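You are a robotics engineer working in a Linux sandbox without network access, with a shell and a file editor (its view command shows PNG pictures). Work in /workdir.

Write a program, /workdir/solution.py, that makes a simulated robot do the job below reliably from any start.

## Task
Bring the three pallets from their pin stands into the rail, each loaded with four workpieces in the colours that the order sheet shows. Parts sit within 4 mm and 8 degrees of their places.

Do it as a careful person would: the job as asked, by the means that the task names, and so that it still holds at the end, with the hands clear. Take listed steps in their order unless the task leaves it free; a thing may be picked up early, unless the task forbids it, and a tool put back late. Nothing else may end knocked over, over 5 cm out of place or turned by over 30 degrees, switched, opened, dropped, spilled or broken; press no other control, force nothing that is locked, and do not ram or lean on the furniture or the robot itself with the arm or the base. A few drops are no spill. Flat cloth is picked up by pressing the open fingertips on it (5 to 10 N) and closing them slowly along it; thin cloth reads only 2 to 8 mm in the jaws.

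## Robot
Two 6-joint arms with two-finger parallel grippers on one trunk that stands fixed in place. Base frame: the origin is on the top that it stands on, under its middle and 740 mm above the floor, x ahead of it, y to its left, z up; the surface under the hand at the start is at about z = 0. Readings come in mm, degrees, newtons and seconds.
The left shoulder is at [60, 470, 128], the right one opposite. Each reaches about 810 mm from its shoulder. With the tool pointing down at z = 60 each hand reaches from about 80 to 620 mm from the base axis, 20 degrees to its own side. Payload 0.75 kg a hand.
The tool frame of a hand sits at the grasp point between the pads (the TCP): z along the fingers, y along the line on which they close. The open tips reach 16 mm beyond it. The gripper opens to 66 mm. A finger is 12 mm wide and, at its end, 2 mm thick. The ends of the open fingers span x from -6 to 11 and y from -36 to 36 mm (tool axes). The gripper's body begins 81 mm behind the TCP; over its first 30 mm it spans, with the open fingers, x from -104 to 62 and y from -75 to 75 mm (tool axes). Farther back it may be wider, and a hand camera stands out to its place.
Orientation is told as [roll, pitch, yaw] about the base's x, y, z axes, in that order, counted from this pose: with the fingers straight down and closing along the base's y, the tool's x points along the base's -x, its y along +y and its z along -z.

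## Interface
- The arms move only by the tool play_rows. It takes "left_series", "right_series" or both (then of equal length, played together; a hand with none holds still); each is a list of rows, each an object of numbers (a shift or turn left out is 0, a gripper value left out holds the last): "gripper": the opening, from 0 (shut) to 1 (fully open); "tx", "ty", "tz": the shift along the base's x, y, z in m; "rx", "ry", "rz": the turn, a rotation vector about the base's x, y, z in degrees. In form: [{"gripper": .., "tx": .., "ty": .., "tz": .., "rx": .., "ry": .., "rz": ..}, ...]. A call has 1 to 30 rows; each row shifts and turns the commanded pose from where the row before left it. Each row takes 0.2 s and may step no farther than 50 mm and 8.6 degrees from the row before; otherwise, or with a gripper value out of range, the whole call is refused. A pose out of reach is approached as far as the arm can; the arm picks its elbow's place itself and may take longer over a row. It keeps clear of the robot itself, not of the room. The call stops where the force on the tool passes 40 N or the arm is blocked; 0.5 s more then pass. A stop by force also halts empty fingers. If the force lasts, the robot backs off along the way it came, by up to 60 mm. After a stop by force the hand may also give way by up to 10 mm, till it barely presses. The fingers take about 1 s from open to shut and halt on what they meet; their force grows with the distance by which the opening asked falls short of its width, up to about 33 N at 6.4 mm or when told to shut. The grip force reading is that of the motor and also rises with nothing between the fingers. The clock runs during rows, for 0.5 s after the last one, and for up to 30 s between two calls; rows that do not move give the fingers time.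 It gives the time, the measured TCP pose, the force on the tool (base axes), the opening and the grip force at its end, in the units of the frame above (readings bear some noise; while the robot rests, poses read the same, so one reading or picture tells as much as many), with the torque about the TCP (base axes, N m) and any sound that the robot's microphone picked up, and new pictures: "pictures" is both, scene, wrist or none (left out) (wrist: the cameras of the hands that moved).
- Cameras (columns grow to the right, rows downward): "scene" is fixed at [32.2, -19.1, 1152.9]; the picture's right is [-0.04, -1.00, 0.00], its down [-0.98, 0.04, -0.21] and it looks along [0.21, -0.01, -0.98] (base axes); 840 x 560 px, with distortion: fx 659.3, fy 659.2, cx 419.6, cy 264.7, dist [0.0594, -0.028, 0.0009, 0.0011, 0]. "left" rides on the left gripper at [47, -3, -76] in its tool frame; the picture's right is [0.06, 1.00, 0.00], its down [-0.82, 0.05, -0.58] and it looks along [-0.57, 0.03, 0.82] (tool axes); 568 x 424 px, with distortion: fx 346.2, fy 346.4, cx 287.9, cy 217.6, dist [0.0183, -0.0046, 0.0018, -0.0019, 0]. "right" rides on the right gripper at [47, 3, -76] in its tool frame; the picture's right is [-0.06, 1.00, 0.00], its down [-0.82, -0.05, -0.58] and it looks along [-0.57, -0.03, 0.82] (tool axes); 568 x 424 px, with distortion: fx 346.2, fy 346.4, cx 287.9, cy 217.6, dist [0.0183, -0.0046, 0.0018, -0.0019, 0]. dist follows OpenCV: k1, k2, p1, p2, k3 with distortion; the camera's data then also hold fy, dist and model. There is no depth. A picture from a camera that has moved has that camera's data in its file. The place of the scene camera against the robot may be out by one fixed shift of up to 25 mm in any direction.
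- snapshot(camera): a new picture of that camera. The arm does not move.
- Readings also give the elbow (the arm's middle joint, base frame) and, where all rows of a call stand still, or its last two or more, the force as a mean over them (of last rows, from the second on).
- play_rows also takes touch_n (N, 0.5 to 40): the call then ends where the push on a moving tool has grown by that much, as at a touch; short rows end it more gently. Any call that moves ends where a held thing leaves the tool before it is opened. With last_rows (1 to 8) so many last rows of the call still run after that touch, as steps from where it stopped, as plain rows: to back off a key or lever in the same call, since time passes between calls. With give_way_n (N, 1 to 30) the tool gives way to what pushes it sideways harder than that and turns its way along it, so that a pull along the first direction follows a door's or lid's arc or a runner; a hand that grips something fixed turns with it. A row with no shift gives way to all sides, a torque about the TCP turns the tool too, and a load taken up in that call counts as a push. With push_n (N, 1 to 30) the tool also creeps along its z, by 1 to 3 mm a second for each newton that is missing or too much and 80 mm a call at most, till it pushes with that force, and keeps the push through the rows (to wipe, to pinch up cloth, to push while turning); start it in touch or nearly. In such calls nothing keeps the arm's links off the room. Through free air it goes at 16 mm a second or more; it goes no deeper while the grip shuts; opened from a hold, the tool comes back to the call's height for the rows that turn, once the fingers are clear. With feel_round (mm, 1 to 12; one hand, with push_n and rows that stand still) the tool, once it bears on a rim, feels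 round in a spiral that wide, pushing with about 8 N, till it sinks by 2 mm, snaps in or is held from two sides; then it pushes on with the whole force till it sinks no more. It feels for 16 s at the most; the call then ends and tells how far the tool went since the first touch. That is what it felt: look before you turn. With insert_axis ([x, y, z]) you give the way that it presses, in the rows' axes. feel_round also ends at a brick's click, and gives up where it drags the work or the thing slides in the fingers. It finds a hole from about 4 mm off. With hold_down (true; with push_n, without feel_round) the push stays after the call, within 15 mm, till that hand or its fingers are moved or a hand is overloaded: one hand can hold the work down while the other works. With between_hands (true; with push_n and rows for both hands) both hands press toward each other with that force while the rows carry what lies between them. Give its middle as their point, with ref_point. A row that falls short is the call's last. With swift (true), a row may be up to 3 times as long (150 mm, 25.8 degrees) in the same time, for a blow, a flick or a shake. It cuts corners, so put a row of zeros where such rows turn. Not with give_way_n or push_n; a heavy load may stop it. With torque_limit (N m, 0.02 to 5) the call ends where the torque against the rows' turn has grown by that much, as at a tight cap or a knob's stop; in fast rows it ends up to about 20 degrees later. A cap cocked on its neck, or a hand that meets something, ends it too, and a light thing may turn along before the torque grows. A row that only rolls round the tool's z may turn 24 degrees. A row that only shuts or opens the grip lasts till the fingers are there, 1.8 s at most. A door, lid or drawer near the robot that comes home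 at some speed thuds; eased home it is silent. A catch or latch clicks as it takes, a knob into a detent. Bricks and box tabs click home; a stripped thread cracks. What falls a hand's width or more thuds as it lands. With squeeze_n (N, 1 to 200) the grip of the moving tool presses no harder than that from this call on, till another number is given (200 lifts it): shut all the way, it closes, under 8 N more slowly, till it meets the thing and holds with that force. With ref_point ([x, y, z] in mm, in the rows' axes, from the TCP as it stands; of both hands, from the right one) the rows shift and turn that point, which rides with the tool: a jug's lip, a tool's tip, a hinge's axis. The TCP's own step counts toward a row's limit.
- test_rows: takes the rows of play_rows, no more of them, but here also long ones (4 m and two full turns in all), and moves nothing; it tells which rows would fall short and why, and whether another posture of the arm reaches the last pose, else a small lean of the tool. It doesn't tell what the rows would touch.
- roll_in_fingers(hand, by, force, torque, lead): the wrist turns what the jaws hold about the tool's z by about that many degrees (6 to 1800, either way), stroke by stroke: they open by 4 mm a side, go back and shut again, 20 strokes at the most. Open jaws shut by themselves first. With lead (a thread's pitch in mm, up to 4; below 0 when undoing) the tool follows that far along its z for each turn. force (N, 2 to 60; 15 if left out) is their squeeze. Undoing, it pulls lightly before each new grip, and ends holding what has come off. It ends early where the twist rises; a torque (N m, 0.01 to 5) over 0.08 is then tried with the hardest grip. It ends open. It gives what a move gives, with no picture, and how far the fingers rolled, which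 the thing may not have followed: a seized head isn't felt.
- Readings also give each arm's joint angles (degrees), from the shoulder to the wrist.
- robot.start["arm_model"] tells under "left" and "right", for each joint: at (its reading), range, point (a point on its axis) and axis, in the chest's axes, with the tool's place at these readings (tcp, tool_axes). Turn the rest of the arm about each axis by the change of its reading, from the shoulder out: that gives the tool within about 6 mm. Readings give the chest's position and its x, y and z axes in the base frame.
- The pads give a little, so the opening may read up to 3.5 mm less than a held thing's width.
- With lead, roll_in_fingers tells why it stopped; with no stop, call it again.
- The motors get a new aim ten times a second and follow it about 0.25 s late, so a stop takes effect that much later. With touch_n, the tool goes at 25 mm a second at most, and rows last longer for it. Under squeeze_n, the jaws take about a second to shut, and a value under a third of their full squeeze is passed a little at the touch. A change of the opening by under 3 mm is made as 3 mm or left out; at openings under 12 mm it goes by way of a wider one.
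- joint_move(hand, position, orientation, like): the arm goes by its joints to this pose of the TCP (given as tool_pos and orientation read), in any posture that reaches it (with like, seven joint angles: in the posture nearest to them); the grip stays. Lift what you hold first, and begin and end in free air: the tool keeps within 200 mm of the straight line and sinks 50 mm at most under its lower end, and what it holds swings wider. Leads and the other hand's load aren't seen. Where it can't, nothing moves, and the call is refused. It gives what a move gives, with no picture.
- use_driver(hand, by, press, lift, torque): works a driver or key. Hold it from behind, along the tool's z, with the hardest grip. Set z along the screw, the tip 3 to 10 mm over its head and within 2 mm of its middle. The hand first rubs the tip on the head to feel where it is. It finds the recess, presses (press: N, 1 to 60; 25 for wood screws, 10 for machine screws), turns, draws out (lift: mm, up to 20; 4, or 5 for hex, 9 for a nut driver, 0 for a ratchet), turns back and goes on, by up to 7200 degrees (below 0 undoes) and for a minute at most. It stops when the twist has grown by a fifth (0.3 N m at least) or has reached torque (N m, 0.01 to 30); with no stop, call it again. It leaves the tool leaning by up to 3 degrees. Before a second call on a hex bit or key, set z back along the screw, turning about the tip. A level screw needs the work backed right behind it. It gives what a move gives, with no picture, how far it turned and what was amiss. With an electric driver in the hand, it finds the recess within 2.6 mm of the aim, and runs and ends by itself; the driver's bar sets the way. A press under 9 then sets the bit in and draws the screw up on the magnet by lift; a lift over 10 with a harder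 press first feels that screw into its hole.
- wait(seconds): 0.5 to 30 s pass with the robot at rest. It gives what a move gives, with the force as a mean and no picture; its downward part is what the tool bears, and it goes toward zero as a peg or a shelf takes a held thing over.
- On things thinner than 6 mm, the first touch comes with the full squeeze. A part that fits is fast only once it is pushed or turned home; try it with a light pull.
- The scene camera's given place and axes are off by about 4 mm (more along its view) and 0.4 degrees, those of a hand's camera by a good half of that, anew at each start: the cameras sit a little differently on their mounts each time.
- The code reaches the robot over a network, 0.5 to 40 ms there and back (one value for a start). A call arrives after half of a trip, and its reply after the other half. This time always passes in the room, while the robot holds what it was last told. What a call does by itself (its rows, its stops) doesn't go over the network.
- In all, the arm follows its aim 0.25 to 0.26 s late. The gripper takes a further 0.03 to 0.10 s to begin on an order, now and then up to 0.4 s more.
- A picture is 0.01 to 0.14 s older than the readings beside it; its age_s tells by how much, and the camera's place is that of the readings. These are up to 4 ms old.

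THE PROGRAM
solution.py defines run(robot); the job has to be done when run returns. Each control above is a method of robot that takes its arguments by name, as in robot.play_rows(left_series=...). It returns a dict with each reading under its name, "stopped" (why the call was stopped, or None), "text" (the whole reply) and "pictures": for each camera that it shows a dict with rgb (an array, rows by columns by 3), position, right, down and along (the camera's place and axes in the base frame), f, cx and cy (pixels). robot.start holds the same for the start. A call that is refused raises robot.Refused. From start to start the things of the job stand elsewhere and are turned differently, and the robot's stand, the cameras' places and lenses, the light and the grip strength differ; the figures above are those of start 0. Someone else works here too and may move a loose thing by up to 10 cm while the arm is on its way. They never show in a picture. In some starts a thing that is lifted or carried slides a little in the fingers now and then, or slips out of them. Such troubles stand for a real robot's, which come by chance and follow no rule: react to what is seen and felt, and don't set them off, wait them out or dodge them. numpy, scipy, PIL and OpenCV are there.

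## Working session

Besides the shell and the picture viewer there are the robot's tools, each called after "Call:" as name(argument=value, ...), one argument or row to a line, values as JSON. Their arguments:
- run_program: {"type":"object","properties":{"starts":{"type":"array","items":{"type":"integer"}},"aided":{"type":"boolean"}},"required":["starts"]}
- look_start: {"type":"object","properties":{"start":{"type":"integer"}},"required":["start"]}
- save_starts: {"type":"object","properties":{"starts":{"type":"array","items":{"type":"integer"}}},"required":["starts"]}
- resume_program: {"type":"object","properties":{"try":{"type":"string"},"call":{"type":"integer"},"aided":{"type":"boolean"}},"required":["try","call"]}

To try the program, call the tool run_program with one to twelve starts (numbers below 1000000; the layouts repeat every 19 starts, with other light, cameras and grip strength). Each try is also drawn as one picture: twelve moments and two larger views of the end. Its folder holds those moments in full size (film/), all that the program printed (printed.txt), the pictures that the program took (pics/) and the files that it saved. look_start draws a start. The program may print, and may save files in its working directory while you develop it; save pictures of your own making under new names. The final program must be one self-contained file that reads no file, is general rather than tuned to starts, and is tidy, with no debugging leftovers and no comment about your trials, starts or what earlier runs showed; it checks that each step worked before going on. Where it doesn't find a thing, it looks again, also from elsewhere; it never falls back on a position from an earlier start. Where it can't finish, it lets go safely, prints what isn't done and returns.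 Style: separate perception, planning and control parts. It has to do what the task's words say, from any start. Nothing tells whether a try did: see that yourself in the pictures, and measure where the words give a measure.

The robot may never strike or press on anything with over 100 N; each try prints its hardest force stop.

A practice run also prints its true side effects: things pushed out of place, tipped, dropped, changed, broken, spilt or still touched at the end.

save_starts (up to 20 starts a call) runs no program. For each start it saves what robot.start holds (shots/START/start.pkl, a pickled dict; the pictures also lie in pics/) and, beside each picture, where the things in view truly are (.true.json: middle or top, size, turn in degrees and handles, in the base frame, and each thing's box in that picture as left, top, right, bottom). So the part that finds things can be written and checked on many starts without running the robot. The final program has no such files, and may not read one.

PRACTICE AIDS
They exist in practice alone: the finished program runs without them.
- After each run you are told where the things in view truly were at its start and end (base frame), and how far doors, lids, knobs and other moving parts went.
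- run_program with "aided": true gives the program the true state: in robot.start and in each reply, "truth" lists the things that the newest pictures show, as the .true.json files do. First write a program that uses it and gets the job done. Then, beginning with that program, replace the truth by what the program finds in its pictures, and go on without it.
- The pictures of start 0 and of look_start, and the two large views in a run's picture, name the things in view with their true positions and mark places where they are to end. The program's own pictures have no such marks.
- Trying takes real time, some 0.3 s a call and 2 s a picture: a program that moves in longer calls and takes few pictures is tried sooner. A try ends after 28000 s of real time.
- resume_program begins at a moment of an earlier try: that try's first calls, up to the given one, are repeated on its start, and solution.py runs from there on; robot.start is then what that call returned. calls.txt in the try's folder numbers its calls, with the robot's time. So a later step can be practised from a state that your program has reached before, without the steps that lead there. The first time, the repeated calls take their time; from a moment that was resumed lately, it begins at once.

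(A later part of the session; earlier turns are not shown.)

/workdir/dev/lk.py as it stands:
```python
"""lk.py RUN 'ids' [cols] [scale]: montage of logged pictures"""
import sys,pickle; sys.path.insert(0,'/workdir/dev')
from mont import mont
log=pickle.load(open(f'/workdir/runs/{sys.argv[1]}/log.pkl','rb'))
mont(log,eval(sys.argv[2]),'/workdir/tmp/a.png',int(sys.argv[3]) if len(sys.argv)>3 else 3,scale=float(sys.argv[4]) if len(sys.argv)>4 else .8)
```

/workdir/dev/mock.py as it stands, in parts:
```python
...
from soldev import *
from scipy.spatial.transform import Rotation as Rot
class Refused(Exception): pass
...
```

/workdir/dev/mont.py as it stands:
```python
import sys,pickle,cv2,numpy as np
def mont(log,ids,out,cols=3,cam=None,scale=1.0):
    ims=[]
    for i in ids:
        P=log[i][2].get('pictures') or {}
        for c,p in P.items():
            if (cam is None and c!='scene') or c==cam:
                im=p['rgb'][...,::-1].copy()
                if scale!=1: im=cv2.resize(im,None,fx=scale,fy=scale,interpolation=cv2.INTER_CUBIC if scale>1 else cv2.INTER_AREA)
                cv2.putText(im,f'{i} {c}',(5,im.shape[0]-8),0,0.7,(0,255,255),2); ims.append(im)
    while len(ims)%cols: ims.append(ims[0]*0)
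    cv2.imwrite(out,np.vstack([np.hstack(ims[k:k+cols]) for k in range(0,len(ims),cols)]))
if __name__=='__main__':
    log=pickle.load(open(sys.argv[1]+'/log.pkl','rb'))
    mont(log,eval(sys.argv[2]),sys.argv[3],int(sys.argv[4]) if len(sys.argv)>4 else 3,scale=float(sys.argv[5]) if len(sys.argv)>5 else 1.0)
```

```bash
cd /workdir/dev; sed -i 's/^from scipy.spatial.transform import Rotation as Rot/from builtins import print\nfrom scipy.spatial.transform import Rotation as Rot/' mock.py; grep -c MOVE ../tmp/dry14.txt ../tmp/dry8.txt; tail -n2 ../tmp/dry14.txt ../tmp/dry8.txt; grep -h "Taking" ../tmp/dry14.txt ../tmp/dry8.txt
```

```text
../tmp/dry14.txt:15
../tmp/dry8.txt:15
==> ../tmp/dry14.txt <==
All three pallets are in the rail, loaded as the sheet shows.
real 18 cpu 19 calls 322 looks 58
==> ../tmp/dry8.txt <==
All three pallets are in the rail, loaded as the sheet shows.
real 20 cpu 37 calls 321 looks 58
```

Call:
run_program(
  starts=[1,2,3,4,7,8,13,17],
)

```text
start 1: the program ran to its end; ended at 357 s after 168 calls; force stops 0; side effects: none; picture: runs/009_start1/film.png
truly, at the start (base frame, mm): practice pallet middle [360.0, 235.0, 82.0], turned -90.0 degrees; practice pallet middle [360.0, 75.0, 82.0], turned -90.0 degrees; practice pallet middle [360.0, -85.0, 82.0], turned -90.0 degrees; tall red workpiece middle [281.0, 438.0, 19.0], turned 60.0 degrees; tall silver workpiece middle [255.0, 533.0, 19.0], turned 60.0 degrees; tall red workpiece middle [246.0, 377.0, 19.0], turned 60.0 degrees; tall black workpiece middle [185.0, 412.0, 19.0], turned 60.0 degrees; tall silver workpiece middle [315.0, 499.0, 19.0], turned 60.0 degrees; tall black workpiece middle [312.0, -316.0, 19.0], turned 93.0 degrees; tall black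 workpiece middle [220.0, 473.0, 19.0], turned 60.0 degrees; tall silver workpiece middle [239.0, -249.0, 19.0], turned 93.0 degrees; tall black workpiece middle [316.0, -386.0, 19.0], turned 93.0 degrees; tall red workpiece middle [246.0, -389.0, 19.0], turned 93.0 degrees; tall silver workpiece middle [309.0, -246.0, 19.0], turned 93.0 degrees; tall red workpiece middle [242.0, -319.0, 19.0], turned 93.0 degrees; green supply tray middle [277.0, -318.0, 7.0], turned -87.0 degrees
truly, at the end (base frame, mm): practice pallet middle [212.0, 199.0, 38.0], turned -90.0 degrees; practice pallet middle [211.0, 77.0, 31.0], turned -90.0 degrees; practice pallet middle [210.0, -50.0, 31.0], turned -90.0 degrees; tall red workpiece middle [281.0, 438.0, 19.0], turned 60.0 degrees; tall silver workpiece middle [255.0, 533.0, 19.0], turned 60.0 degrees; tall red workpiece middle [246.0, 377.0, 19.0], turned 60.0 degrees; tall black workpiece middle [185.0, 412.0, 19.0], turned 60.0 degrees; tall silver workpiece middle [315.0, 499.0, 19.0], turned 60.0 degrees; tall black workpiece middle [312.0, -316.0, 19.0], turned 93.0 degrees; tall black workpiece middle [220.0, 473.0, 19.0], turned 60.0 degrees; tall silver workpiece middle [239.0, -249.0, 19.0], turned 93.0 degrees; tall black workpiece middle [316.0, -386.0, 19.0], turned 93.0 degrees; tall red workpiece middle [246.0, -389.0, 19.0], turned 93.0 degrees; tall silver workpiece middle [309.0, -246.0, 19.0], turned 93.0 degrees; tall red workpiece middle [242.0, -319.0, 19.0], turned 93.0 degrees; blue supply tray middle [250.0, 455.0, 7.0], turned -120.0 degrees
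ft bay, the back right pocket o
Taking a fresh look: nothing is in sight for the left bay, the back left pocket of the left bay, the back right pocket o
Taking a fresh look: nothing is in sight for the left bay, the back left pocket of the left bay, the back right pocket o
Taking a fresh look: nothing is in sight for the left bay, the back left pocket of the left bay, the back right pocket o
Taking a fresh look: nothing is in sight for the left bay, the back left pocket of the left bay, the back right pocket o
Taking a fresh look: nothing is in sight for the left bay, the back left pocket of the left bay, the back right pocket o
Taking a fresh look: nothing is in sight for the left bay, the back left pocket of the left bay, the back right pocket o
Taking a fresh look: nothing is in sight for the left bay, the back left pocket of the left bay, the back right pocket o
Taking a fresh look: nothing is in sight for the left bay, the back left pocket of the left bay, the back right pocket o
Taking a fresh look: nothing is in sight for the left bay, the back left pocket of the left bay, the back right pocket o
Taking a fresh look: nothing is in sight for the left bay, the back left pocket of the left bay, the back right pocket o
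Taking a fresh look: nothing is in sight for the left bay, the back left pocket of the left bay, the back right pocket o
Taking a fresh look: nothing is in sight for the left bay, the back left pocket of the left bay, the back right pocket o
Taking a fresh look: nothing is in sight for the left bay, the back left pocket of the left bay, the back right pocket o
Taking a fresh look: nothing is in sight for the left bay, the back left pocket of the left bay, the back right pocket o
Not done: pallet in the left bay.
Not done: red in the back left pocket of the left bay.
Not done: black in the back right pocket of the left bay.
Not done: red in the front left pocket of the left bay.
Not done: silver in the front right pocket of the left bay.
Not done: black in the back left pocket of the middle bay.
Not done: silver in the back right pocket of the middle bay.
Not done: silver in the front left pocket of the middle bay.
Not done: black in the front right pocket of the middle bay.
Not done: silver in the back left pocket of the right bay.
Not done: red in the back right pocket of the right bay.
Not done: black in the front left pocket of the right bay.
Not done: red in the front right pocket of the right bay.
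real 820 cpu 105 calls 169 looks 46

start 2: the program ran to its end; ended at 658 s after 360 calls; force stops 0; side effects: none; picture: runs/009_start2/film.png
truly, at the start (base frame, mm): practice pallet middle [410.0, 185.0, 82.0], turned -90.0 degrees; practice pallet middle [410.0, 25.0, 82.0], turned -90.0 degrees; practice pallet middle [410.0, -135.0, 82.0], turned -90.0 degrees; tall red workpiece middle [345.0, 402.0, 19.0], turned 104.0 degrees; tall silver workpiece middle [260.0, 453.0, 19.0], turned 104.0 degrees; tall red workpiece middle [362.0, 334.0, 19.0], turned 104.0 degrees; tall black workpiece middle [294.0, 317.0, 19.0], turned 104.0 degrees; tall silver workpiece middle [328.0, 470.0, 19.0], turned 104.0 degrees; tall black workpiece middle [277.0, 385.0, 19.0], turned 104.0 degrees; tall silver workpiece middle [184.0, -279.0, 19.0], turned 94.0 degrees; tall silver workpiece middle [254.0, -275.0, 19.0], turned 94.0 degrees; tall red workpiece middle [188.0, -349.0, 19.0], turned 94.0 degrees; blue supply tray middle [311.0, 394.0, 7.0], turned -76.0 degrees; order sheet middle [589.0, 52.0, 133.0], turned -92.0 degrees; green supply tray middle [223.0, -347.0, 7.0], turned -86.0 degrees
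truly, at the end (base frame, mm): practice pallet middle [261.0, 149.0, 31.0], turned -90.0 degrees; practice pallet middle [260.0, 25.0, 31.0], turned -90.0 degrees; practice pallet middle [261.0, -99.0, 31.0], turned -90.0 degrees; tall red workpiece middle [234.0, 175.0, 21.0], turned 104.0 degrees; tall silver workpiece middle [234.0, 122.0, 21.0], turned 104.0 degrees; tall red workpiece middle [289.0, 176.0, 21.0], turned 104.0 degrees; tall black workpiece middle [287.0, 121.0, 21.0], turned 103.0 degrees; tall silver workpiece middle [233.0, 52.0, 21.0], turned 104.0 degrees; tall black workpiece middle [234.0, -1.0, 21.0], turned 97.0 degrees; tall black workpiece middle [288.0, 52.0, 21.0], turned 104.0 degrees; tall silver workpiece middle [287.0, -2.0, 21.0], turned 93.0 degrees; tall black workpiece middle [233.0, -71.0, 21.0], turned 94.0 degrees; tall red workpiece middle [289.0, -126.0, 21.0], turned 48.0 degrees; tall silver workpiece middle [287.0, -71.0, 21.0], turned 94.0 degrees; tall red workpiece middle [234.0, -126.0, 21.0], turned 93.0 degrees; blue supply tray middle [311.0, 394.0, 7.0], turned -76.0 degrees
Taking a fresh look: stopped in row 7 (right hand): the held thing left the tool; the commanded pose is now the measured
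All three pallets are in the rail, loaded as the sheet shows.
real 1720 cpu 36 calls 361 looks 63

start 3: the simulator could not run this start; take another

start 4: the program ran to its end; ended at 643 s after 357 calls; force stops 0; side effects: none; picture: runs/009_start4/film.png
truly, at the start (base frame, mm): practice pallet middle [410.0, 185.0, 82.0], turned -90.0 degrees; practice pallet middle [410.0, 25.0, 82.0], turned -90.0 degrees; practice pallet middle [410.0, -135.0, 82.0], turned -90.0 degrees; tall red workpiece middle [295.0, 416.0, 19.0], turned 101.0 degrees; tall silver workpiece middle [213.0, 471.0, 19.0], turned 101.0 degrees; tall red workpiece middle [309.0, 347.0, 19.0], turned 101.0 degrees; tall black workpiece middle [240.0, 333.0, 19.0], turned 101.0 degrees; tall silver workpiece middle [281.0, 484.0, 19.0], turned 101.0 degrees; tall black workpiece middle [358.0, -346.0, 19.0], turned 84.0 degrees; tall black workpiece middle [226.0, 402.0, 19.0], turned 101.0 degrees; tall silver workpiece middle [296.0, -269.0, 19.0], turned 84.0 degrees; tall black workpiece middle [350.0, -416.0, 19.0], turned 84.0 degrees; tall red workpiece middle [280.0, -408.0, 19.0], turned 84.0 degrees; tall silver workpiece middle [366.0, -277.0, 19.0], turned 84.0 degrees; tall red workpiece middle [288.0, -338.0, 19.0], turned 84.0 degrees; green supply tray middle [323.0, -342.0, 7.0], turned -96.0 degrees
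truly, at the end (base frame, mm): practice pallet middle [260.0, 148.0, 31.0], turned -90.0 degrees; practice pallet middle [260.0, 25.0, 31.0], turned -90.0 degrees; practice pallet middle [260.0, -98.0, 31.0], turned -90.0 degrees; tall red workpiece middle [233.0, 176.0, 21.0], turned 101.0 degrees; tall silver workpiece middle [233.0, 122.0, 21.0], turned 147.0 degrees; tall red workpiece middle [287.0, 176.0, 21.0], turned 101.0 degrees; tall black workpiece middle [286.0, 122.0, 21.0], turned 102.0 degrees; tall silver workpiece middle [233.0, 54.0, 21.0], turned 101.0 degrees; tall black workpiece middle [233.0, 0.0, 21.0], turned 83.0 degrees; tall black workpiece middle [288.0, 52.0, 21.0], turned 102.0 degrees; tall silver workpiece middle [287.0, -71.0, 21.0], turned 83.0 degrees; tall black workpiece middle [232.0, -70.0, 21.0], turned 83.0 degrees; tall red workpiece middle [234.0, -124.0, 21.0], turned 84.0 degrees; tall silver workpiece middle [288.0, -3.0, 21.0], turned 84.0 degrees; tall red workpiece middle [288.0, -123.0, 21.0], turned 84.0 degrees; blue supply tray middle [261.0, 409.0, 7.0], turned -79.0 degrees
All three pallets are in the rail, loaded as the sheet shows.
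real 1512 cpu 32 calls 358 looks 60

start 7: the program ran to its end; ended at 665 s after 373 calls; force stops 0; side effects: none; picture: runs/009_start7/film.png
truly, at the start (base frame, mm): practice pallet middle [410.0, 135.0, 82.0], turned -90.0 degrees; practice pallet middle [410.0, -25.0, 82.0], turned -90.0 degrees; practice pallet middle [410.0, -185.0, 82.0], turned -90.0 degrees; tall red workpiece middle [290.0, 321.0, 19.0], turned 92.0 degrees; tall silver workpiece middle [219.0, 389.0, 19.0], turned 92.0 degrees; tall red workpiece middle [292.0, 251.0, 19.0], turned 92.0 degrees; tall black workpiece middle [222.0, 249.0, 19.0], turned 92.0 degrees; tall silver workpiece middle [289.0, 390.0, 19.0], turned 92.0 degrees; tall black workpiece middle [315.0, -404.0, 19.0], turned 75.0 degrees; tall black workpiece middle [220.0, 319.0, 19.0], turned 92.0 degrees; tall silver workpiece middle [266.0, -318.0, 19.0], turned 75.0 degrees; tall black workpiece middle [297.0, -471.0, 19.0], turned 75.0 degrees; tall red workpiece middle [230.0, -453.0, 19.0], turned 75.0 degrees; tall silver workpiece middle [333.0, -336.0, 19.0], turned 75.0 degrees; tall red workpiece middle [248.0, -385.0, 19.0], turned 75.0 degrees; blue supply tray middle [255.0, 320.0, 7.0], turned -88.0 degrees
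truly, at the end (base frame, mm): practice pallet middle [260.0, 100.0, 31.0], turned -90.0 degrees; practice pallet middle [259.0, -25.0, 31.0], turned -90.0 degrees; practice pallet middle [263.0, -148.0, 31.0], turned -90.0 degrees; tall red workpiece middle [233.0, 128.0, 21.0], turned 91.0 degrees; tall silver workpiece middle [232.0, 73.0, 21.0], turned 92.0 degrees; tall red workpiece middle [286.0, 126.0, 21.0], turned 91.0 degrees; tall black workpiece middle [286.0, 2.0, 21.0], turned 92.0 degrees; tall silver workpiece middle [233.0, 2.0, 21.0], turned 92.0 degrees; tall black workpiece middle [232.0, -51.0, 21.0], turned 75.0 degrees; tall black workpiece middle [286.0, 74.0, 21.0], turned 92.0 degrees; tall silver workpiece middle [285.0, -52.0, 21.0], turned 75.0 degrees; tall black workpiece middle [236.0, -120.0, 21.0], turned 75.0 degrees; tall red workpiece middle [236.0, -174.0, 21.0], turned 90.0 degrees; tall silver workpiece middle [290.0, -121.0, 21.0], turned 75.0 degrees; tall red workpiece middle [290.0, -174.0, 21.0], turned 75.0 degrees; green supply tray middle [281.0, -395.0, 7.0], turned -105.0 degrees
All three pallets are in the rail, loaded as the sheet shows.
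real 1250 cpu 32 calls 374 looks 62

start 8: the program ran to its end; ended at 750 s after 397 calls; force stops 0; side effects: none; picture: runs/009_start8/film.png
truly, at the start (base frame, mm): practice pallet middle [310.0, 235.0, 82.0], turned -90.0 degrees; practice pallet middle [310.0, 75.0, 82.0], turned -90.0 degrees; practice pallet middle [310.0, -85.0, 82.0], turned -90.0 degrees; tall red workpiece middle [289.0, 459.0, 19.0], turned 118.0 degrees; tall silver workpiece middle [194.0, 487.0, 19.0], turned 118.0 degrees; tall red workpiece middle [322.0, 397.0, 19.0], turned 118.0 degrees; tall black workpiece middle [260.0, 364.0, 19.0], turned 118.0 degrees; tall silver workpiece middle [256.0, 520.0, 19.0], turned 118.0 degrees; tall black workpiece middle [360.0, -306.0, 19.0], turned 77.0 degrees; tall black workpiece middle [227.0, 426.0, 19.0], turned 118.0 degrees; tall silver workpiece middle [307.0, -222.0, 19.0], turned 77.0 degrees; tall black workpiece middle [345.0, -374.0, 19.0], turned 77.0 degrees; tall red workpiece middle [277.0, -359.0, 19.0], turned 77.0 degrees; tall silver workpiece middle [376.0, -238.0, 19.0], turned 77.0 degrees; tall red workpiece middle [292.0, -291.0, 19.0], turned 77.0 degrees; blue supply tray middle [258.0, 442.0, 7.0], turned -62.0 degrees
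truly, at the end (base frame, mm): practice pallet middle [160.0, 197.0, 31.0], turned -90.0 degrees; practice pallet middle [160.0, 74.0, 31.0], turned -90.0 degrees; practice pallet middle [161.0, -49.0, 31.0], turned -90.0 degrees; tall red workpiece middle [133.0, 224.0, 21.0], turned 118.0 degrees; tall silver workpiece middle [134.0, 171.0, 21.0], turned 133.0 degrees; tall red workpiece middle [187.0, 224.0, 21.0], turned 120.0 degrees; tall black workpiece middle [187.0, 101.0, 21.0], turned 116.0 degrees; tall silver workpiece middle [133.0, 101.0, 21.0], turned 118.0 degrees; tall black workpiece middle [134.0, 46.0, 21.0], turned 77.0 degrees; tall black workpiece middle [187.0, 169.0, 21.0], turned 118.0 degrees; tall silver workpiece middle [188.0, -22.0, 21.0], turned 78.0 degrees; tall black workpiece middle [133.0, -21.0, 21.0], turned 82.0 degrees; tall red workpiece middle [134.0, -77.0, 21.0], turned 77.0 degrees; tall silver workpiece middle [187.0, 47.0, 21.0], turned 80.0 degrees; tall red workpiece middle [187.0, -76.0, 21.0], turned 77.0 degrees; blue supply tray middle [258.0, 442.0, 7.0], turned -62.0 degrees
Taking a fresh look: stopped in row 5 (right hand): the held thing left the tool; the commanded pose is now the measured
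Taking a fresh look: the fingers do not get down round the silver
Taking a fresh look: the fingers do not get down round the silver
Taking a fresh look: the red is not where it was
Taking a fresh look: stopped in row 6 (left hand): the held thing left the tool; the commanded pose is now the measured 
All three pallets are in the rail, loaded as the sheet shows.
real 1694 cpu 57 calls 398 looks 71

start 13: the program ran to its end; ended at 924 s after 482 calls; force stops 0; side effects: none; picture: runs/009_start13/film.png
truly, at the start (base frame, mm): practice pallet middle [410.0, 185.0, 82.0], turned -90.0 degrees; practice pallet middle [410.0, 25.0, 82.0], turned -90.0 degrees; practice pallet middle [564.0, -248.0, 28.0], turned 61.0 degrees; tall red workpiece middle [337.0, 380.0, 19.0], turned 53.0 degrees; tall silver workpiece middle [323.0, 478.0, 19.0], turned 53.0 degrees; tall red workpiece middle [295.0, 324.0, 19.0], turned 53.0 degrees; tall black workpiece middle [239.0, 366.0, 19.0], turned 53.0 degrees; tall silver workpiece middle [379.0, 436.0, 19.0], turned 53.0 degrees; tall black workpiece middle [286.0, -346.0, 19.0], turned 94.0 degrees; tall black workpiece middle [281.0, 422.0, 19.0], turned 53.0 degrees; tall silver workpiece middle [211.0, -282.0, 19.0], turned 94.0 degrees; tall black workpiece middle [291.0, -416.0, 19.0], turned 94.0 degrees; tall red workpiece middle [221.0, -421.0, 19.0], turned 94.0 degrees; tall silver workpiece middle [281.0, -276.0, 19.0], turned 94.0 degrees; tall red workpiece middle [216.0, -351.0, 19.0], turned 94.0 degrees; green supply tray middle [251.0, -349.0, 7.0], turned -86.0 degrees
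truly, at the end (base frame, mm): practice pallet middle [260.0, 149.0, 31.0], turned -90.0 degrees; practice pallet middle [262.0, 27.0, 31.0], turned -90.0 degrees; practice pallet middle [261.0, -99.0, 31.0], turned 90.0 degrees; tall red workpiece middle [287.0, 176.0, 21.0], turned 53.0 degrees; tall silver workpiece middle [233.0, 124.0, 21.0], turned 52.0 degrees; tall red workpiece middle [233.0, 176.0, 21.0], turned 52.0 degrees; tall black workpiece middle [289.0, 54.0, 21.0], turned 53.0 degrees; tall silver workpiece middle [236.0, 54.0, 21.0], turned 52.0 degrees; tall black workpiece middle [236.0, 1.0, 21.0], turned 50.0 degrees; tall black workpiece middle [288.0, 123.0, 21.0], turned 53.0 degrees; tall silver workpiece middle [287.0, -1.0, 21.0], turned 95.0 degrees; tall black workpiece middle [234.0, -72.0, 21.0], turned 97.0 degrees; tall red workpiece middle [288.0, -126.0, 21.0], turned 111.0 degrees; tall silver workpiece middle [289.0, -72.0, 21.0], turned 95.0 degrees; tall red workpiece middle [235.0, -125.0, 21.0], turned 95.0 degrees; blue supply tray middle [309.0, 401.0, 7.0], turned -127.0 degrees
Taking a fresh look: stopped in row 7 (right hand): the held thing left the tool; the commanded pose is now the measured
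Taking a fresh look: the right hand fell short
Taking a fresh look: the right hand fell short
Taking a fresh look: there is no room for the right hand
Taking a fresh look: the right hand fell short
Taking a fresh look: the right hand fell short
Taking a fresh look: the right hand fell short
Taking a fresh look: the right hand fell short
Taking a fresh look: the right hand fell short
Taking a fresh look: the right hand fell short
All three pallets are in the rail, loaded as the sheet shows.
real 1691 cpu 84 calls 483 looks 84

start 17: the program ran to its end; ended at 756 s after 403 calls; force stops 0; side effects: none; picture: runs/009_start17/film.png
truly, at the start (base frame, mm): practice pallet middle [383.0, 122.0, 32.0], turned -180.0 degrees; practice pallet middle [467.0, 367.0, 28.0], turned -18.0 degrees; practice pallet middle [410.0, -135.0, 82.0], turned -90.0 degrees; tall red workpiece middle [293.0, 433.0, 19.0], turned 86.0 degrees; tall silver workpiece middle [228.0, 507.0, 19.0], turned 86.0 degrees; tall red workpiece middle [288.0, 363.0, 19.0], turned 86.0 degrees; tall black workpiece middle [219.0, 367.0, 19.0], turned 86.0 degrees; tall silver workpiece middle [298.0, 502.0, 19.0], turned 86.0 degrees; tall black workpiece middle [416.0, -346.0, 19.0], turned 91.0 degrees; tall black workpiece middle [223.0, 437.0, 19.0], turned 86.0 degrees; tall silver workpiece middle [345.0, -277.0, 19.0], turned 91.0 degrees; tall black workpiece middle [418.0, -416.0, 19.0], turned 91.0 degrees; tall red workpiece middle [348.0, -417.0, 19.0], turned 91.0 degrees; tall silver workpiece middle [415.0, -276.0, 19.0], turned 91.0 degrees; tall red workpiece middle [346.0, -347.0, 19.0], turned 91.0 degrees; green supply tray middle [381.0, -346.0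, 7.0], turned -89.0 degrees
truly, at the end (base frame, mm): practice pallet middle [260.0, 25.0, 31.0], turned 180.0 degrees; practice pallet middle [261.0, 149.0, 31.0], turned 0.0 degrees; practice pallet middle [260.0, -97.0, 31.0], turned -90.0 degrees; tall red workpiece middle [235.0, 176.0, 21.0], turned 86.0 degrees; tall silver workpiece middle [234.0, 122.0, 21.0], turned 102.0 degrees; tall red workpiece middle [288.0, 176.0, 21.0], turned 86.0 degrees; tall black workpiece middle [233.0, -3.0, 21.0], turned 86.0 degrees; tall silver workpiece middle [233.0, 53.0, 21.0], turned 86.0 degrees; tall black workpiece middle [233.0, -70.0, 21.0], turned 91.0 degrees; tall black workpiece middle [287.0, 122.0, 21.0], turned 71.0 degrees; tall silver workpiece middle [286.0, -72.0, 21.0], turned 91.0 degrees; tall black workpiece middle [287.0, 50.0, 21.0], turned 49.0 degrees; tall red workpiece middle [234.0, -124.0, 21.0], turned 91.0 degrees; tall silver workpiece middle [287.0, -2.0, 21.0], turned 91.0 degrees; tall red workpiece middle [287.0, -125.0, 21.0], turned 94.0 degrees; blue supply tray middle [258.0, 435.0, 7.0], turned -94.0 degrees
Taking a fresh look: the black is not where it was
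Taking a fresh look: there is no room for the right hand
All three pallets are in the rail, loaded as the sheet shows.
real 1425 cpu 45 calls 404 looks 68
```

```bash
cd /workdir; ls runs/009_start1 runs/009_start1/film | head -40; grep -v "cal look\|look examine\|look hover" runs/009_start1/dev.txt | cut -c1-170 | sed -n 1,135p
```

```text
runs/009_start1:
calls.txt
dev.txt
film
film.png
log.pkl
looks.pkl
pics
printed.txt
solution.py

runs/009_start1/film:
00_0s.png
01_37s.png
02_60s.png
03_94s.png
04_138s.png
05_168s.png
06_241s.png
07_286s.png
08_313s.png
09_340s.png
10_348s.png
11_357s.png
[1 t3]    mv survey l [ 300.0  560.0  230.0] left [ 0.8  0.2  1.9] rot 0.9 gap 66.0 
[2 t6]    mv survey r [ 300.0 -560.0  230.0] left [ 0.3 -1.6 -2.8] rot 0.5 gap 66.0 
[3 t6] SURVEY cpu 4.4 rail [ 212.0   82.0    3.0] sheet [ 450.1   31.3    4.5] order rbrsbssbsrbr done 0
      loose pallet [357.0 -76.8  53.7] yaw 0 tilt 0 
      loose pallet [ 357.4   83.0   53.4] yaw 0 tilt 0 
      loose pallet [ 356.8  242.7   53.9] yaw 0 tilt 0 
      loose red [ 243.2 -381.0   18.8] yaw -0 tilt 1 shade 0.73
      loose red [ 239.8 -311.4   18.5] yaw -0 tilt 0 shade 0.70
      loose red [ 278.2  445.9   19.6] yaw 0 tilt 1 shade 0.66
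      loose red [ 244.1  385.5   18.4] yaw 0 tilt 0 shade 0.67
      loose black [ 313.2 -377.5   17.9] yaw -0 tilt 1 shade 0.17
      loose black [ 183.2  419.9   17.7] yaw 0 tilt 0 shade 0.25
      loose silver [ 312.6  507.0   18.5] yaw 0 tilt 0 shade 0.98
      loose black [ 218.2  480.8   17.3] yaw 0 tilt 0 shade 0.25
      loose silver [ 252.4  541.7   18.2] yaw 0 tilt 0 shade 1.44
      loose black [ 309.7 -307.9   18.0] yaw -0 tilt 1 shade 0.18
      loose silver [ 236.4 -241.2   17.5] yaw -0 tilt 1 shade 0.92
      loose silver [ 306.0 -237.5   18.6] yaw -0 tilt 0 shade 0.96
[3 t6] MOVE left pallet [ 356.8  242.7   53.9] -> the left bay
[4 t18]    mv travel l [ 157.0  206.0  188.0] left [-0.2 -2.3  1.3] rot 1.7 gap 66.0 
[5 t18]   look take_bearings left cpu 0.1
[5 t18]    bay [ 207.9  196.1    3.1] expected [ 212.0  206.0    3.0]
[5 t18]    cal take_bearings True [-2.4 10.0 -0.8] [ 4.0  9.0 -8.0] /10
[6 t25]    mv travel l [ 182.0  266.0  163.0] left [ 1.2  1.1 -4.1] rot 0.3 gap 66.0 
[7 t26]   look take_bearings left cpu 0.1
[8 t32]    mv travel l [ 182.0  346.0  163.0] left [-0.9 -0.9 -0.2] rot 2.3 gap 66.0 
[9 t33]   look take_bearings left cpu 0.1
[10 t36]    mv travel l [ 167.0  206.0  153.0] left [ 1.1  2.3  6.6] rot 1.9 gap 66.0 
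[11 t37]   look sight_bay left cpu 0.1
[11 t37]    bay [ 210.8  205.5    3.1] expected [ 212.0  206.0    3.0]
[11 t37]    cal sight_bay True [ 0.0  0.5  0.0] [ 0.0  0.0  0.0] /10
[12 t40]    mv travel l [ 315.0  242.5  169.9] left [ 1.1 -0.9  0.5] rot 0.3 gap 66.0 
[13 t40]    settle_pallet locate_pallet [ 357.1  244.3   53.8] yaw 0.0 tilt 0.1 sup 0.76 seen 1.00 cpu 0.1
[13 t40]   miss inf pallet [ 357.1  244.3   53.8]
[14 t42]    mv pick l [ 360.1  244.3  144.8] left [-1.2 -0.5  0.9] rot 0.8 gap 34.0 
[15 t44]    mv pick l [ 360.1  244.3  132.8] left [-1.4 -1.6  0.5] rot 0.4 gap 34.0 
[16 t45]    mv settle l [ 360.1  244.3  132.8] left [-0.6  0.1  0.3] rot 0.2 gap 34.0 
[17 t47]    mv pick l [ 360.1  244.3  104.8] left [ 0.0 -0.2 -0.1] rot 0.4 gap 34.0 F [2.2, -0.7, 3.8]
[18 t49]    grip 0 15.3
[19 t50]    mv travel l [ 359.7  243.5  135.0] left [ 0.8 -0.7  5.0] rot 0.5 gap 15.3 
[20 t51]    mv travel l [ 359.7  243.5  135.0] left [-0.1  0.0 -0.1] rot 0.4 gap 15.3 
[21 t54]    mv travel l [ 213.4  206.0  124.9] left [ 0.3  1.5 -2.3] rot 0.4 gap 15.3 
[22 t55]    held_thing hover [  2.3   0.8  51.4] yaw 0.1 tilt 179.7 sup 0.75 seen 0.47 cpu 0.3
[23 t57]    mv lower l [ 213.1  205.4   93.4] left [ 0.1 -1.0 -1.4] rot 0.5 gap 15.3 
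[24 t58]    mv lower l [ 213.1  205.4   86.4] left [-0.4 -0.7  0.3] rot 0.2 gap 15.3 
[25 t60]    mv lower l [ 213.1  205.4   80.4] left [-0.3 -0.3 -0.4] rot 0.2 gap 15.3 
[26 t61]    mv lower l [ 213.1  205.4   71.8] left [ 0.5 -0.3 -0.1] rot 0.2 gap 15.3 F [0.8, -0.2, 2.2]
[27 t63]    mv lower l [ 213.1  205.4   66.2] left [ 0.6 -0.1 -0.7] rot 0.2 gap 15.3 F [-0.6, -2.0, 2.7]
[28 t64]    mv lower l [ 213.1  205.4   60.5] left [ 2.6 -0.5 -1.1] rot 0.5 gap 15.3 F [-2.6, -0.1, 5.6]
[29 t65]    mv lower l [ 213.1  205.4   54.9] left [ 2.8 -0.6 -4.6] rot 0.4 gap 15.3 F [-2.4, 1.1, 14.9]
[30 t67]    grip 26 26.5
[31 t69]    mv travel l [ 210.4  205.9   90.8] left [-0.9 -0.7 -2.5] rot 0.5 gap 26.5 
[32 t71]    mv travel l [ 168.8  206.0  119.0] left [ 0.8  1.4 -0.9] rot 0.2 gap 66.0 
[33 t71]    settle_pallet locate_pallet [ 211.0  206.2    6.0] yaw -0.0 tilt 0.5 sup 0.36 seen 1.00 cpu 0.1
[34 t73]    mv travel l [ 153.8  214.0  144.0] left [ 1.0  1.0 -0.2] rot 0.3 gap 66.0 
[35 t74]    settle_pallet locate_pallet [ 212.8  206.5   10.3] yaw 0.0 tilt 7.4 sup 0.81 seen 1.00 cpu 0.1
[35 t74]   miss inf pallet [ 212.8  206.5   10.3]
[36 t76]    mv pick l [ 204.1  206.6  101.0] left [ 1.2 -0.8  1.4] rot 0.5 gap 34.0 
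[37 t78]    mv pick l [ 205.6  206.6   89.1] left [-0.1 -0.0 -0.2] rot 0.1 gap 34.0 
[38 t80]    mv pick l [ 209.2  206.6   61.3] left [-0.2 -0.4 -0.3] rot 0.2 gap 34.0 F [0.7, -1.2, 4.6]
[39 t81]    grip 0 15.3
[40 t84]    mv travel l [ 209.7  207.4  132.2] left [-0.2 -1.3  2.1] rot 0.5 gap 15.3 
[41 t85]    mv travel l [ 214.2  206.0  124.1] left [ 0.2  0.3  0.6] rot 0.3 gap 15.3 
[42 t86]    held_thing hover [  4.1   0.6  50.7] yaw 0.4 tilt 180.0 sup 0.70 seen 0.46 cpu 0.3
[43 t88]    mv lower l [ 214.9  205.4   92.7] left [-0.7  0.1 -1.6] rot 0.2 gap 15.3 
[44 t90]    mv lower l [ 214.9  205.4   85.7] left [-0.2  0.5  0.0] rot 0.6 gap 15.3 
[45 t91]    mv lower l [ 214.9  205.4   79.7] left [ 0.1 -0.2 -0.3] rot 0.4 gap 15.3 
[46 t93]    mv lower l [ 214.9  205.4   71.1] left [ 0.9 -1.3  2.5] rot 0.3 gap 15.3 F [-0.1, 1.1, -0.2]
[47 t94]    mv lower l [ 214.9  205.4   65.4] left [ 0.3 -0.4 -0.1] rot 0.1 gap 15.3 F [-1.0, -0.1, 1.4]
[48 t95]    mv lower l [ 214.9  205.4   59.8] left [ 2.9 -0.1 -0.4] rot 0.5 gap 15.3 F [-3.9, 0.1, 6.3]
[49 t96]    mv lower l [ 214.9  205.4   54.2] left [ 2.8  0.1 -4.1] rot 0.4 gap 15.3 F [-3.4, 1.1, 14.3]
[50 t98]    grip 26 26.5
[51 t100]    mv travel l [ 212.2  205.2   90.5] left [-1.0 -0.1 -2.0] rot 0.3 gap 26.5 
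[52 t102]    mv travel l [ 168.8  206.0  119.0] left [ 0.9  0.7 -0.7] rot 0.5 gap 66.0 
[53 t102]    settle_pallet locate_pallet [ 211.2  206.2    5.7] yaw 0.0 tilt 1.3 sup 0.34 seen 1.00 cpu 0.1
[54 t104]    mv travel l [ 153.8  214.0  144.0] left [-0.6  1.5 -1.3] rot 0.2 gap 66.0 
[55 t105]    settle_pallet locate_pallet [ 212.8  206.2   10.3] yaw -0.0 tilt 7.5 sup 0.82 seen 1.00 cpu 0.1
[55 t105]   miss inf pallet [ 212.8  206.2   10.3]
[56 t107]    mv pick l [ 203.8  206.5  100.9] left [ 1.4 -0.2  1.2] rot 0.3 gap 34.0 
[57 t109]    mv pick l [ 205.4  206.4   89.0] left [-0.2 -0.2  0.2] rot 0.1 gap 34.0 
[58 t111]    mv pick l [ 209.1  206.4   61.3] left [-0.3 -0.7 -0.2] rot 0.3 gap 34.0 F [0.6, -2.2, 3.7]
[59 t112]    grip 0 15.3
[60 t115]    mv travel l [ 209.3  207.6  132.2] left [-0.4 -1.0  3.0] rot 0.8 gap 15.3 
[61 t116]    mv travel l [ 213.9  206.0  124.0] left [ 0.6 -0.3  0.4] rot 0.5 gap 15.3 
[62 t117]    held_thing hover [  3.8   0.5  50.6] yaw -0.2 tilt 179.9 sup 0.76 seen 0.46 cpu 0.2
[63 t119]    mv lower l [ 214.6  205.3   92.6] left [ 0.1  0.5 -1.2] rot 0.5 gap 15.3 
[64 t121]    mv lower l [ 214.6  205.3   85.6] left [-0.6  0.3 -0.1] rot 0.2 gap 15.3 
[65 t122]    mv lower l [ 214.6  205.3   79.6] left [ 0.5  0.3 -0.5] rot 0.1 gap 15.3 
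[66 t124]    mv lower l [ 214.6  205.3   70.9] left [ 0.6 -0.2 -0.4] rot 0.1 gap 15.3 F [-0.3, -1.4, 2.2]
[67 t125]    mv lower l [ 214.6  205.3   65.3] left [-0.7 -0.5 -0.4] rot 0.1 gap 15.3 F [-1.1, 1.1, 2.8]
[68 t126]    mv lower l [ 214.6  205.3   59.7] left [ 2.4 -0.1 -1.4] rot 0.3 gap 15.3 F [-1.1, -0.4, 5.5]
[69 t128]    mv lower l [ 214.6  205.3   54.1] left [ 3.0 -0.0 -4.6] rot 0.3 gap 15.3 F [-4.3, 2.1, 14.1]
[70 t130]    grip 26 26.5
[71 t131]    mv travel l [ 211.7  205.2   90.6] left [-0.5 -0.2 -1.9] rot 0.2 gap 26.5 
[72 t133]    mv travel l [ 168.8  206.0  119.0] left [-0.3  1.2 -1.3] rot 0.4 gap 66.0 
[73 t134]    settle_pallet locate_pallet [ 210.8  206.3    6.5] yaw 0.2 tilt 0.4 sup 0.35 seen 1.00 cpu 0.1
[74 t135]    mv travel l [ 153.8  214.0  144.0] left [-0.7  0.5 -0.8] rot 0.3 gap 66.0 
[75 t136]    settle_pallet locate_pallet [ 212.9  206.3   10.4] yaw -0.0 tilt 7.5 sup 0.81 seen 1.00 cpu 0.1
[75 t136]   miss inf pallet [ 212.9  206.3   10.4]
[76 t138]    mv pick l [ 204.0  206.4  101.0] left [ 0.6 -1.3  1.8] rot 0.5 gap 34.0 
[77 t140]    mv pick l [ 205.5  206.4   89.1] left [ 1.4 -0.2 -0.1] rot 0.2 gap 34.0 
[78 t141]    mv settle l [ 205.5  206.4   89.1] left [ 0.0 -0.8  1.5] rot 0.2 gap 34.0 
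[79 t143]    mv pick l [ 209.2  206.4   61.3] left [ 0.3  0.5 -1.3] rot 0.3 gap 34.0 F [0.3, -1.4, 3.0]
[80 t144]    grip 0 15.3
[81 t147]    mv travel l [ 209.8  206.3  134.4] left [-1.3 -1.2  2.0] rot 0.4 gap 15.3 
[82 t148]    mv travel l [ 214.6  206.0  126.1] left [ 1.2  1.2  0.3] rot 0.4 gap 15.3 
[83 t149]    held_thing hover [  4.3   0.7  52.8] yaw -0.0 tilt 179.8 sup 0.76 seen 0.46 cpu 0.3
[84 t151]    mv lower l [ 215.3  205.4   94.8] left [-0.4  1.6 -1.7] rot 0.3 gap 15.3 
[85 t153]    mv lower l [ 215.3  205.4   87.8] left [-0.1  0.3 -0.7] rot 0.2 gap 15.3 
[86 t154]    mv lower l [ 215.3  205.4   81.8] left [ 0.4 -0.0  0.3] rot 0.2 gap 15.3 
[87 t156]    mv lower l [ 215.3  205.4   73.2] left [ 0.1 -0.6  0.2] rot 0.3 gap 15.3 F [-0.6, -1.9, 1.5]
[88 t157]    mv lower l [ 215.3  205.4   67.6] left [ 0.1 -0.3 -0.5] rot 0.4 gap 15.3 F [0.7, -0.7, 4.1]
[89 t158]    mv lower l [ 215.3  205.4   61.9] left [ 2.8 -0.4 -1.0] rot 0.2 gap 15.3 F [-2.0, 0.6, 5.2]
[90 t160]    mv lower l [ 215.3  205.4   56.3] left [ 3.3 -0.3 -4.6] rot 0.4 gap 15.3 F [-3.3, 1.9, 13.4]
[91 t162]    grip 26 26.5
Taking a fresh look: the pallet does not go into the left bay
[92 t163]    mv travel l [ 212.1  205.6   90.8] left [-0.7 -0.7 -1.3] rot 0.5 gap 26.5 
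[93 t168]    mv travel l [ 300.0  560.0  230.0] left [-3.0  2.3 -0.3] rot 1.9 gap 66.0 
[94 t168] SURVEY cpu 4.7 rail [ 210.8   82.0    3.0] sheet [ 450.4   31.3    4.1] order rbrsbssbsrbr done 0
      loose pallet [356.2 -76.6  55.4] yaw 0 tilt 0 
      loose pallet [ 357.4   82.9   53.4] yaw 0 tilt 0 
      loose red [ 278.7  446.4   18.4] yaw 0 tilt 1 shade 0.66
      loose red [ 243.3 -381.0   18.8] yaw -0 tilt 1 shade 0.73
      loose red [ 239.5 -311.3   19.1] yaw -0 tilt 0 shade 0.70
      loose red [ 244.0  385.6   18.4] yaw 0 tilt 0 shade 0.66
      loose black [ 313.2 -377.6   17.9] yaw -0 tilt 1 shade 0.17
      loose black [ 183.3  420.0   17.6] yaw -0 tilt 0 shade 0.24
      loose black [ 309.6 -307.9   18.0] yaw -0 tilt 1 shade 0.18
      loose black [ 218.1  480.8   17.3] yaw -0 tilt 0 shade 0.25
      loose silver [ 252.4  541.6   18.3] yaw 0 tilt 0 shade 1.46
      loose silver [ 312.7  507.2   18.4] yaw 0 tilt 1 shade 0.99
      loose silver [ 306.0 -237.5   18.6] yaw -0 tilt 0 shade 0.96
      loose silver [ 236.0 -240.9   18.5] yaw -0 tilt 0 shade 0.92
      loose silver [ 181.6  179.3   18.8] yaw 0 tilt 0 shade 0.47
[94 t168] MOVE right pallet [356.2 -76.6  55.4] -> the right bay
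```

```bash
cd /workdir/dev; python3 lk.py 009_start1 "[11,22,33,35]" 2 1.3
```

```text
(no output)
```

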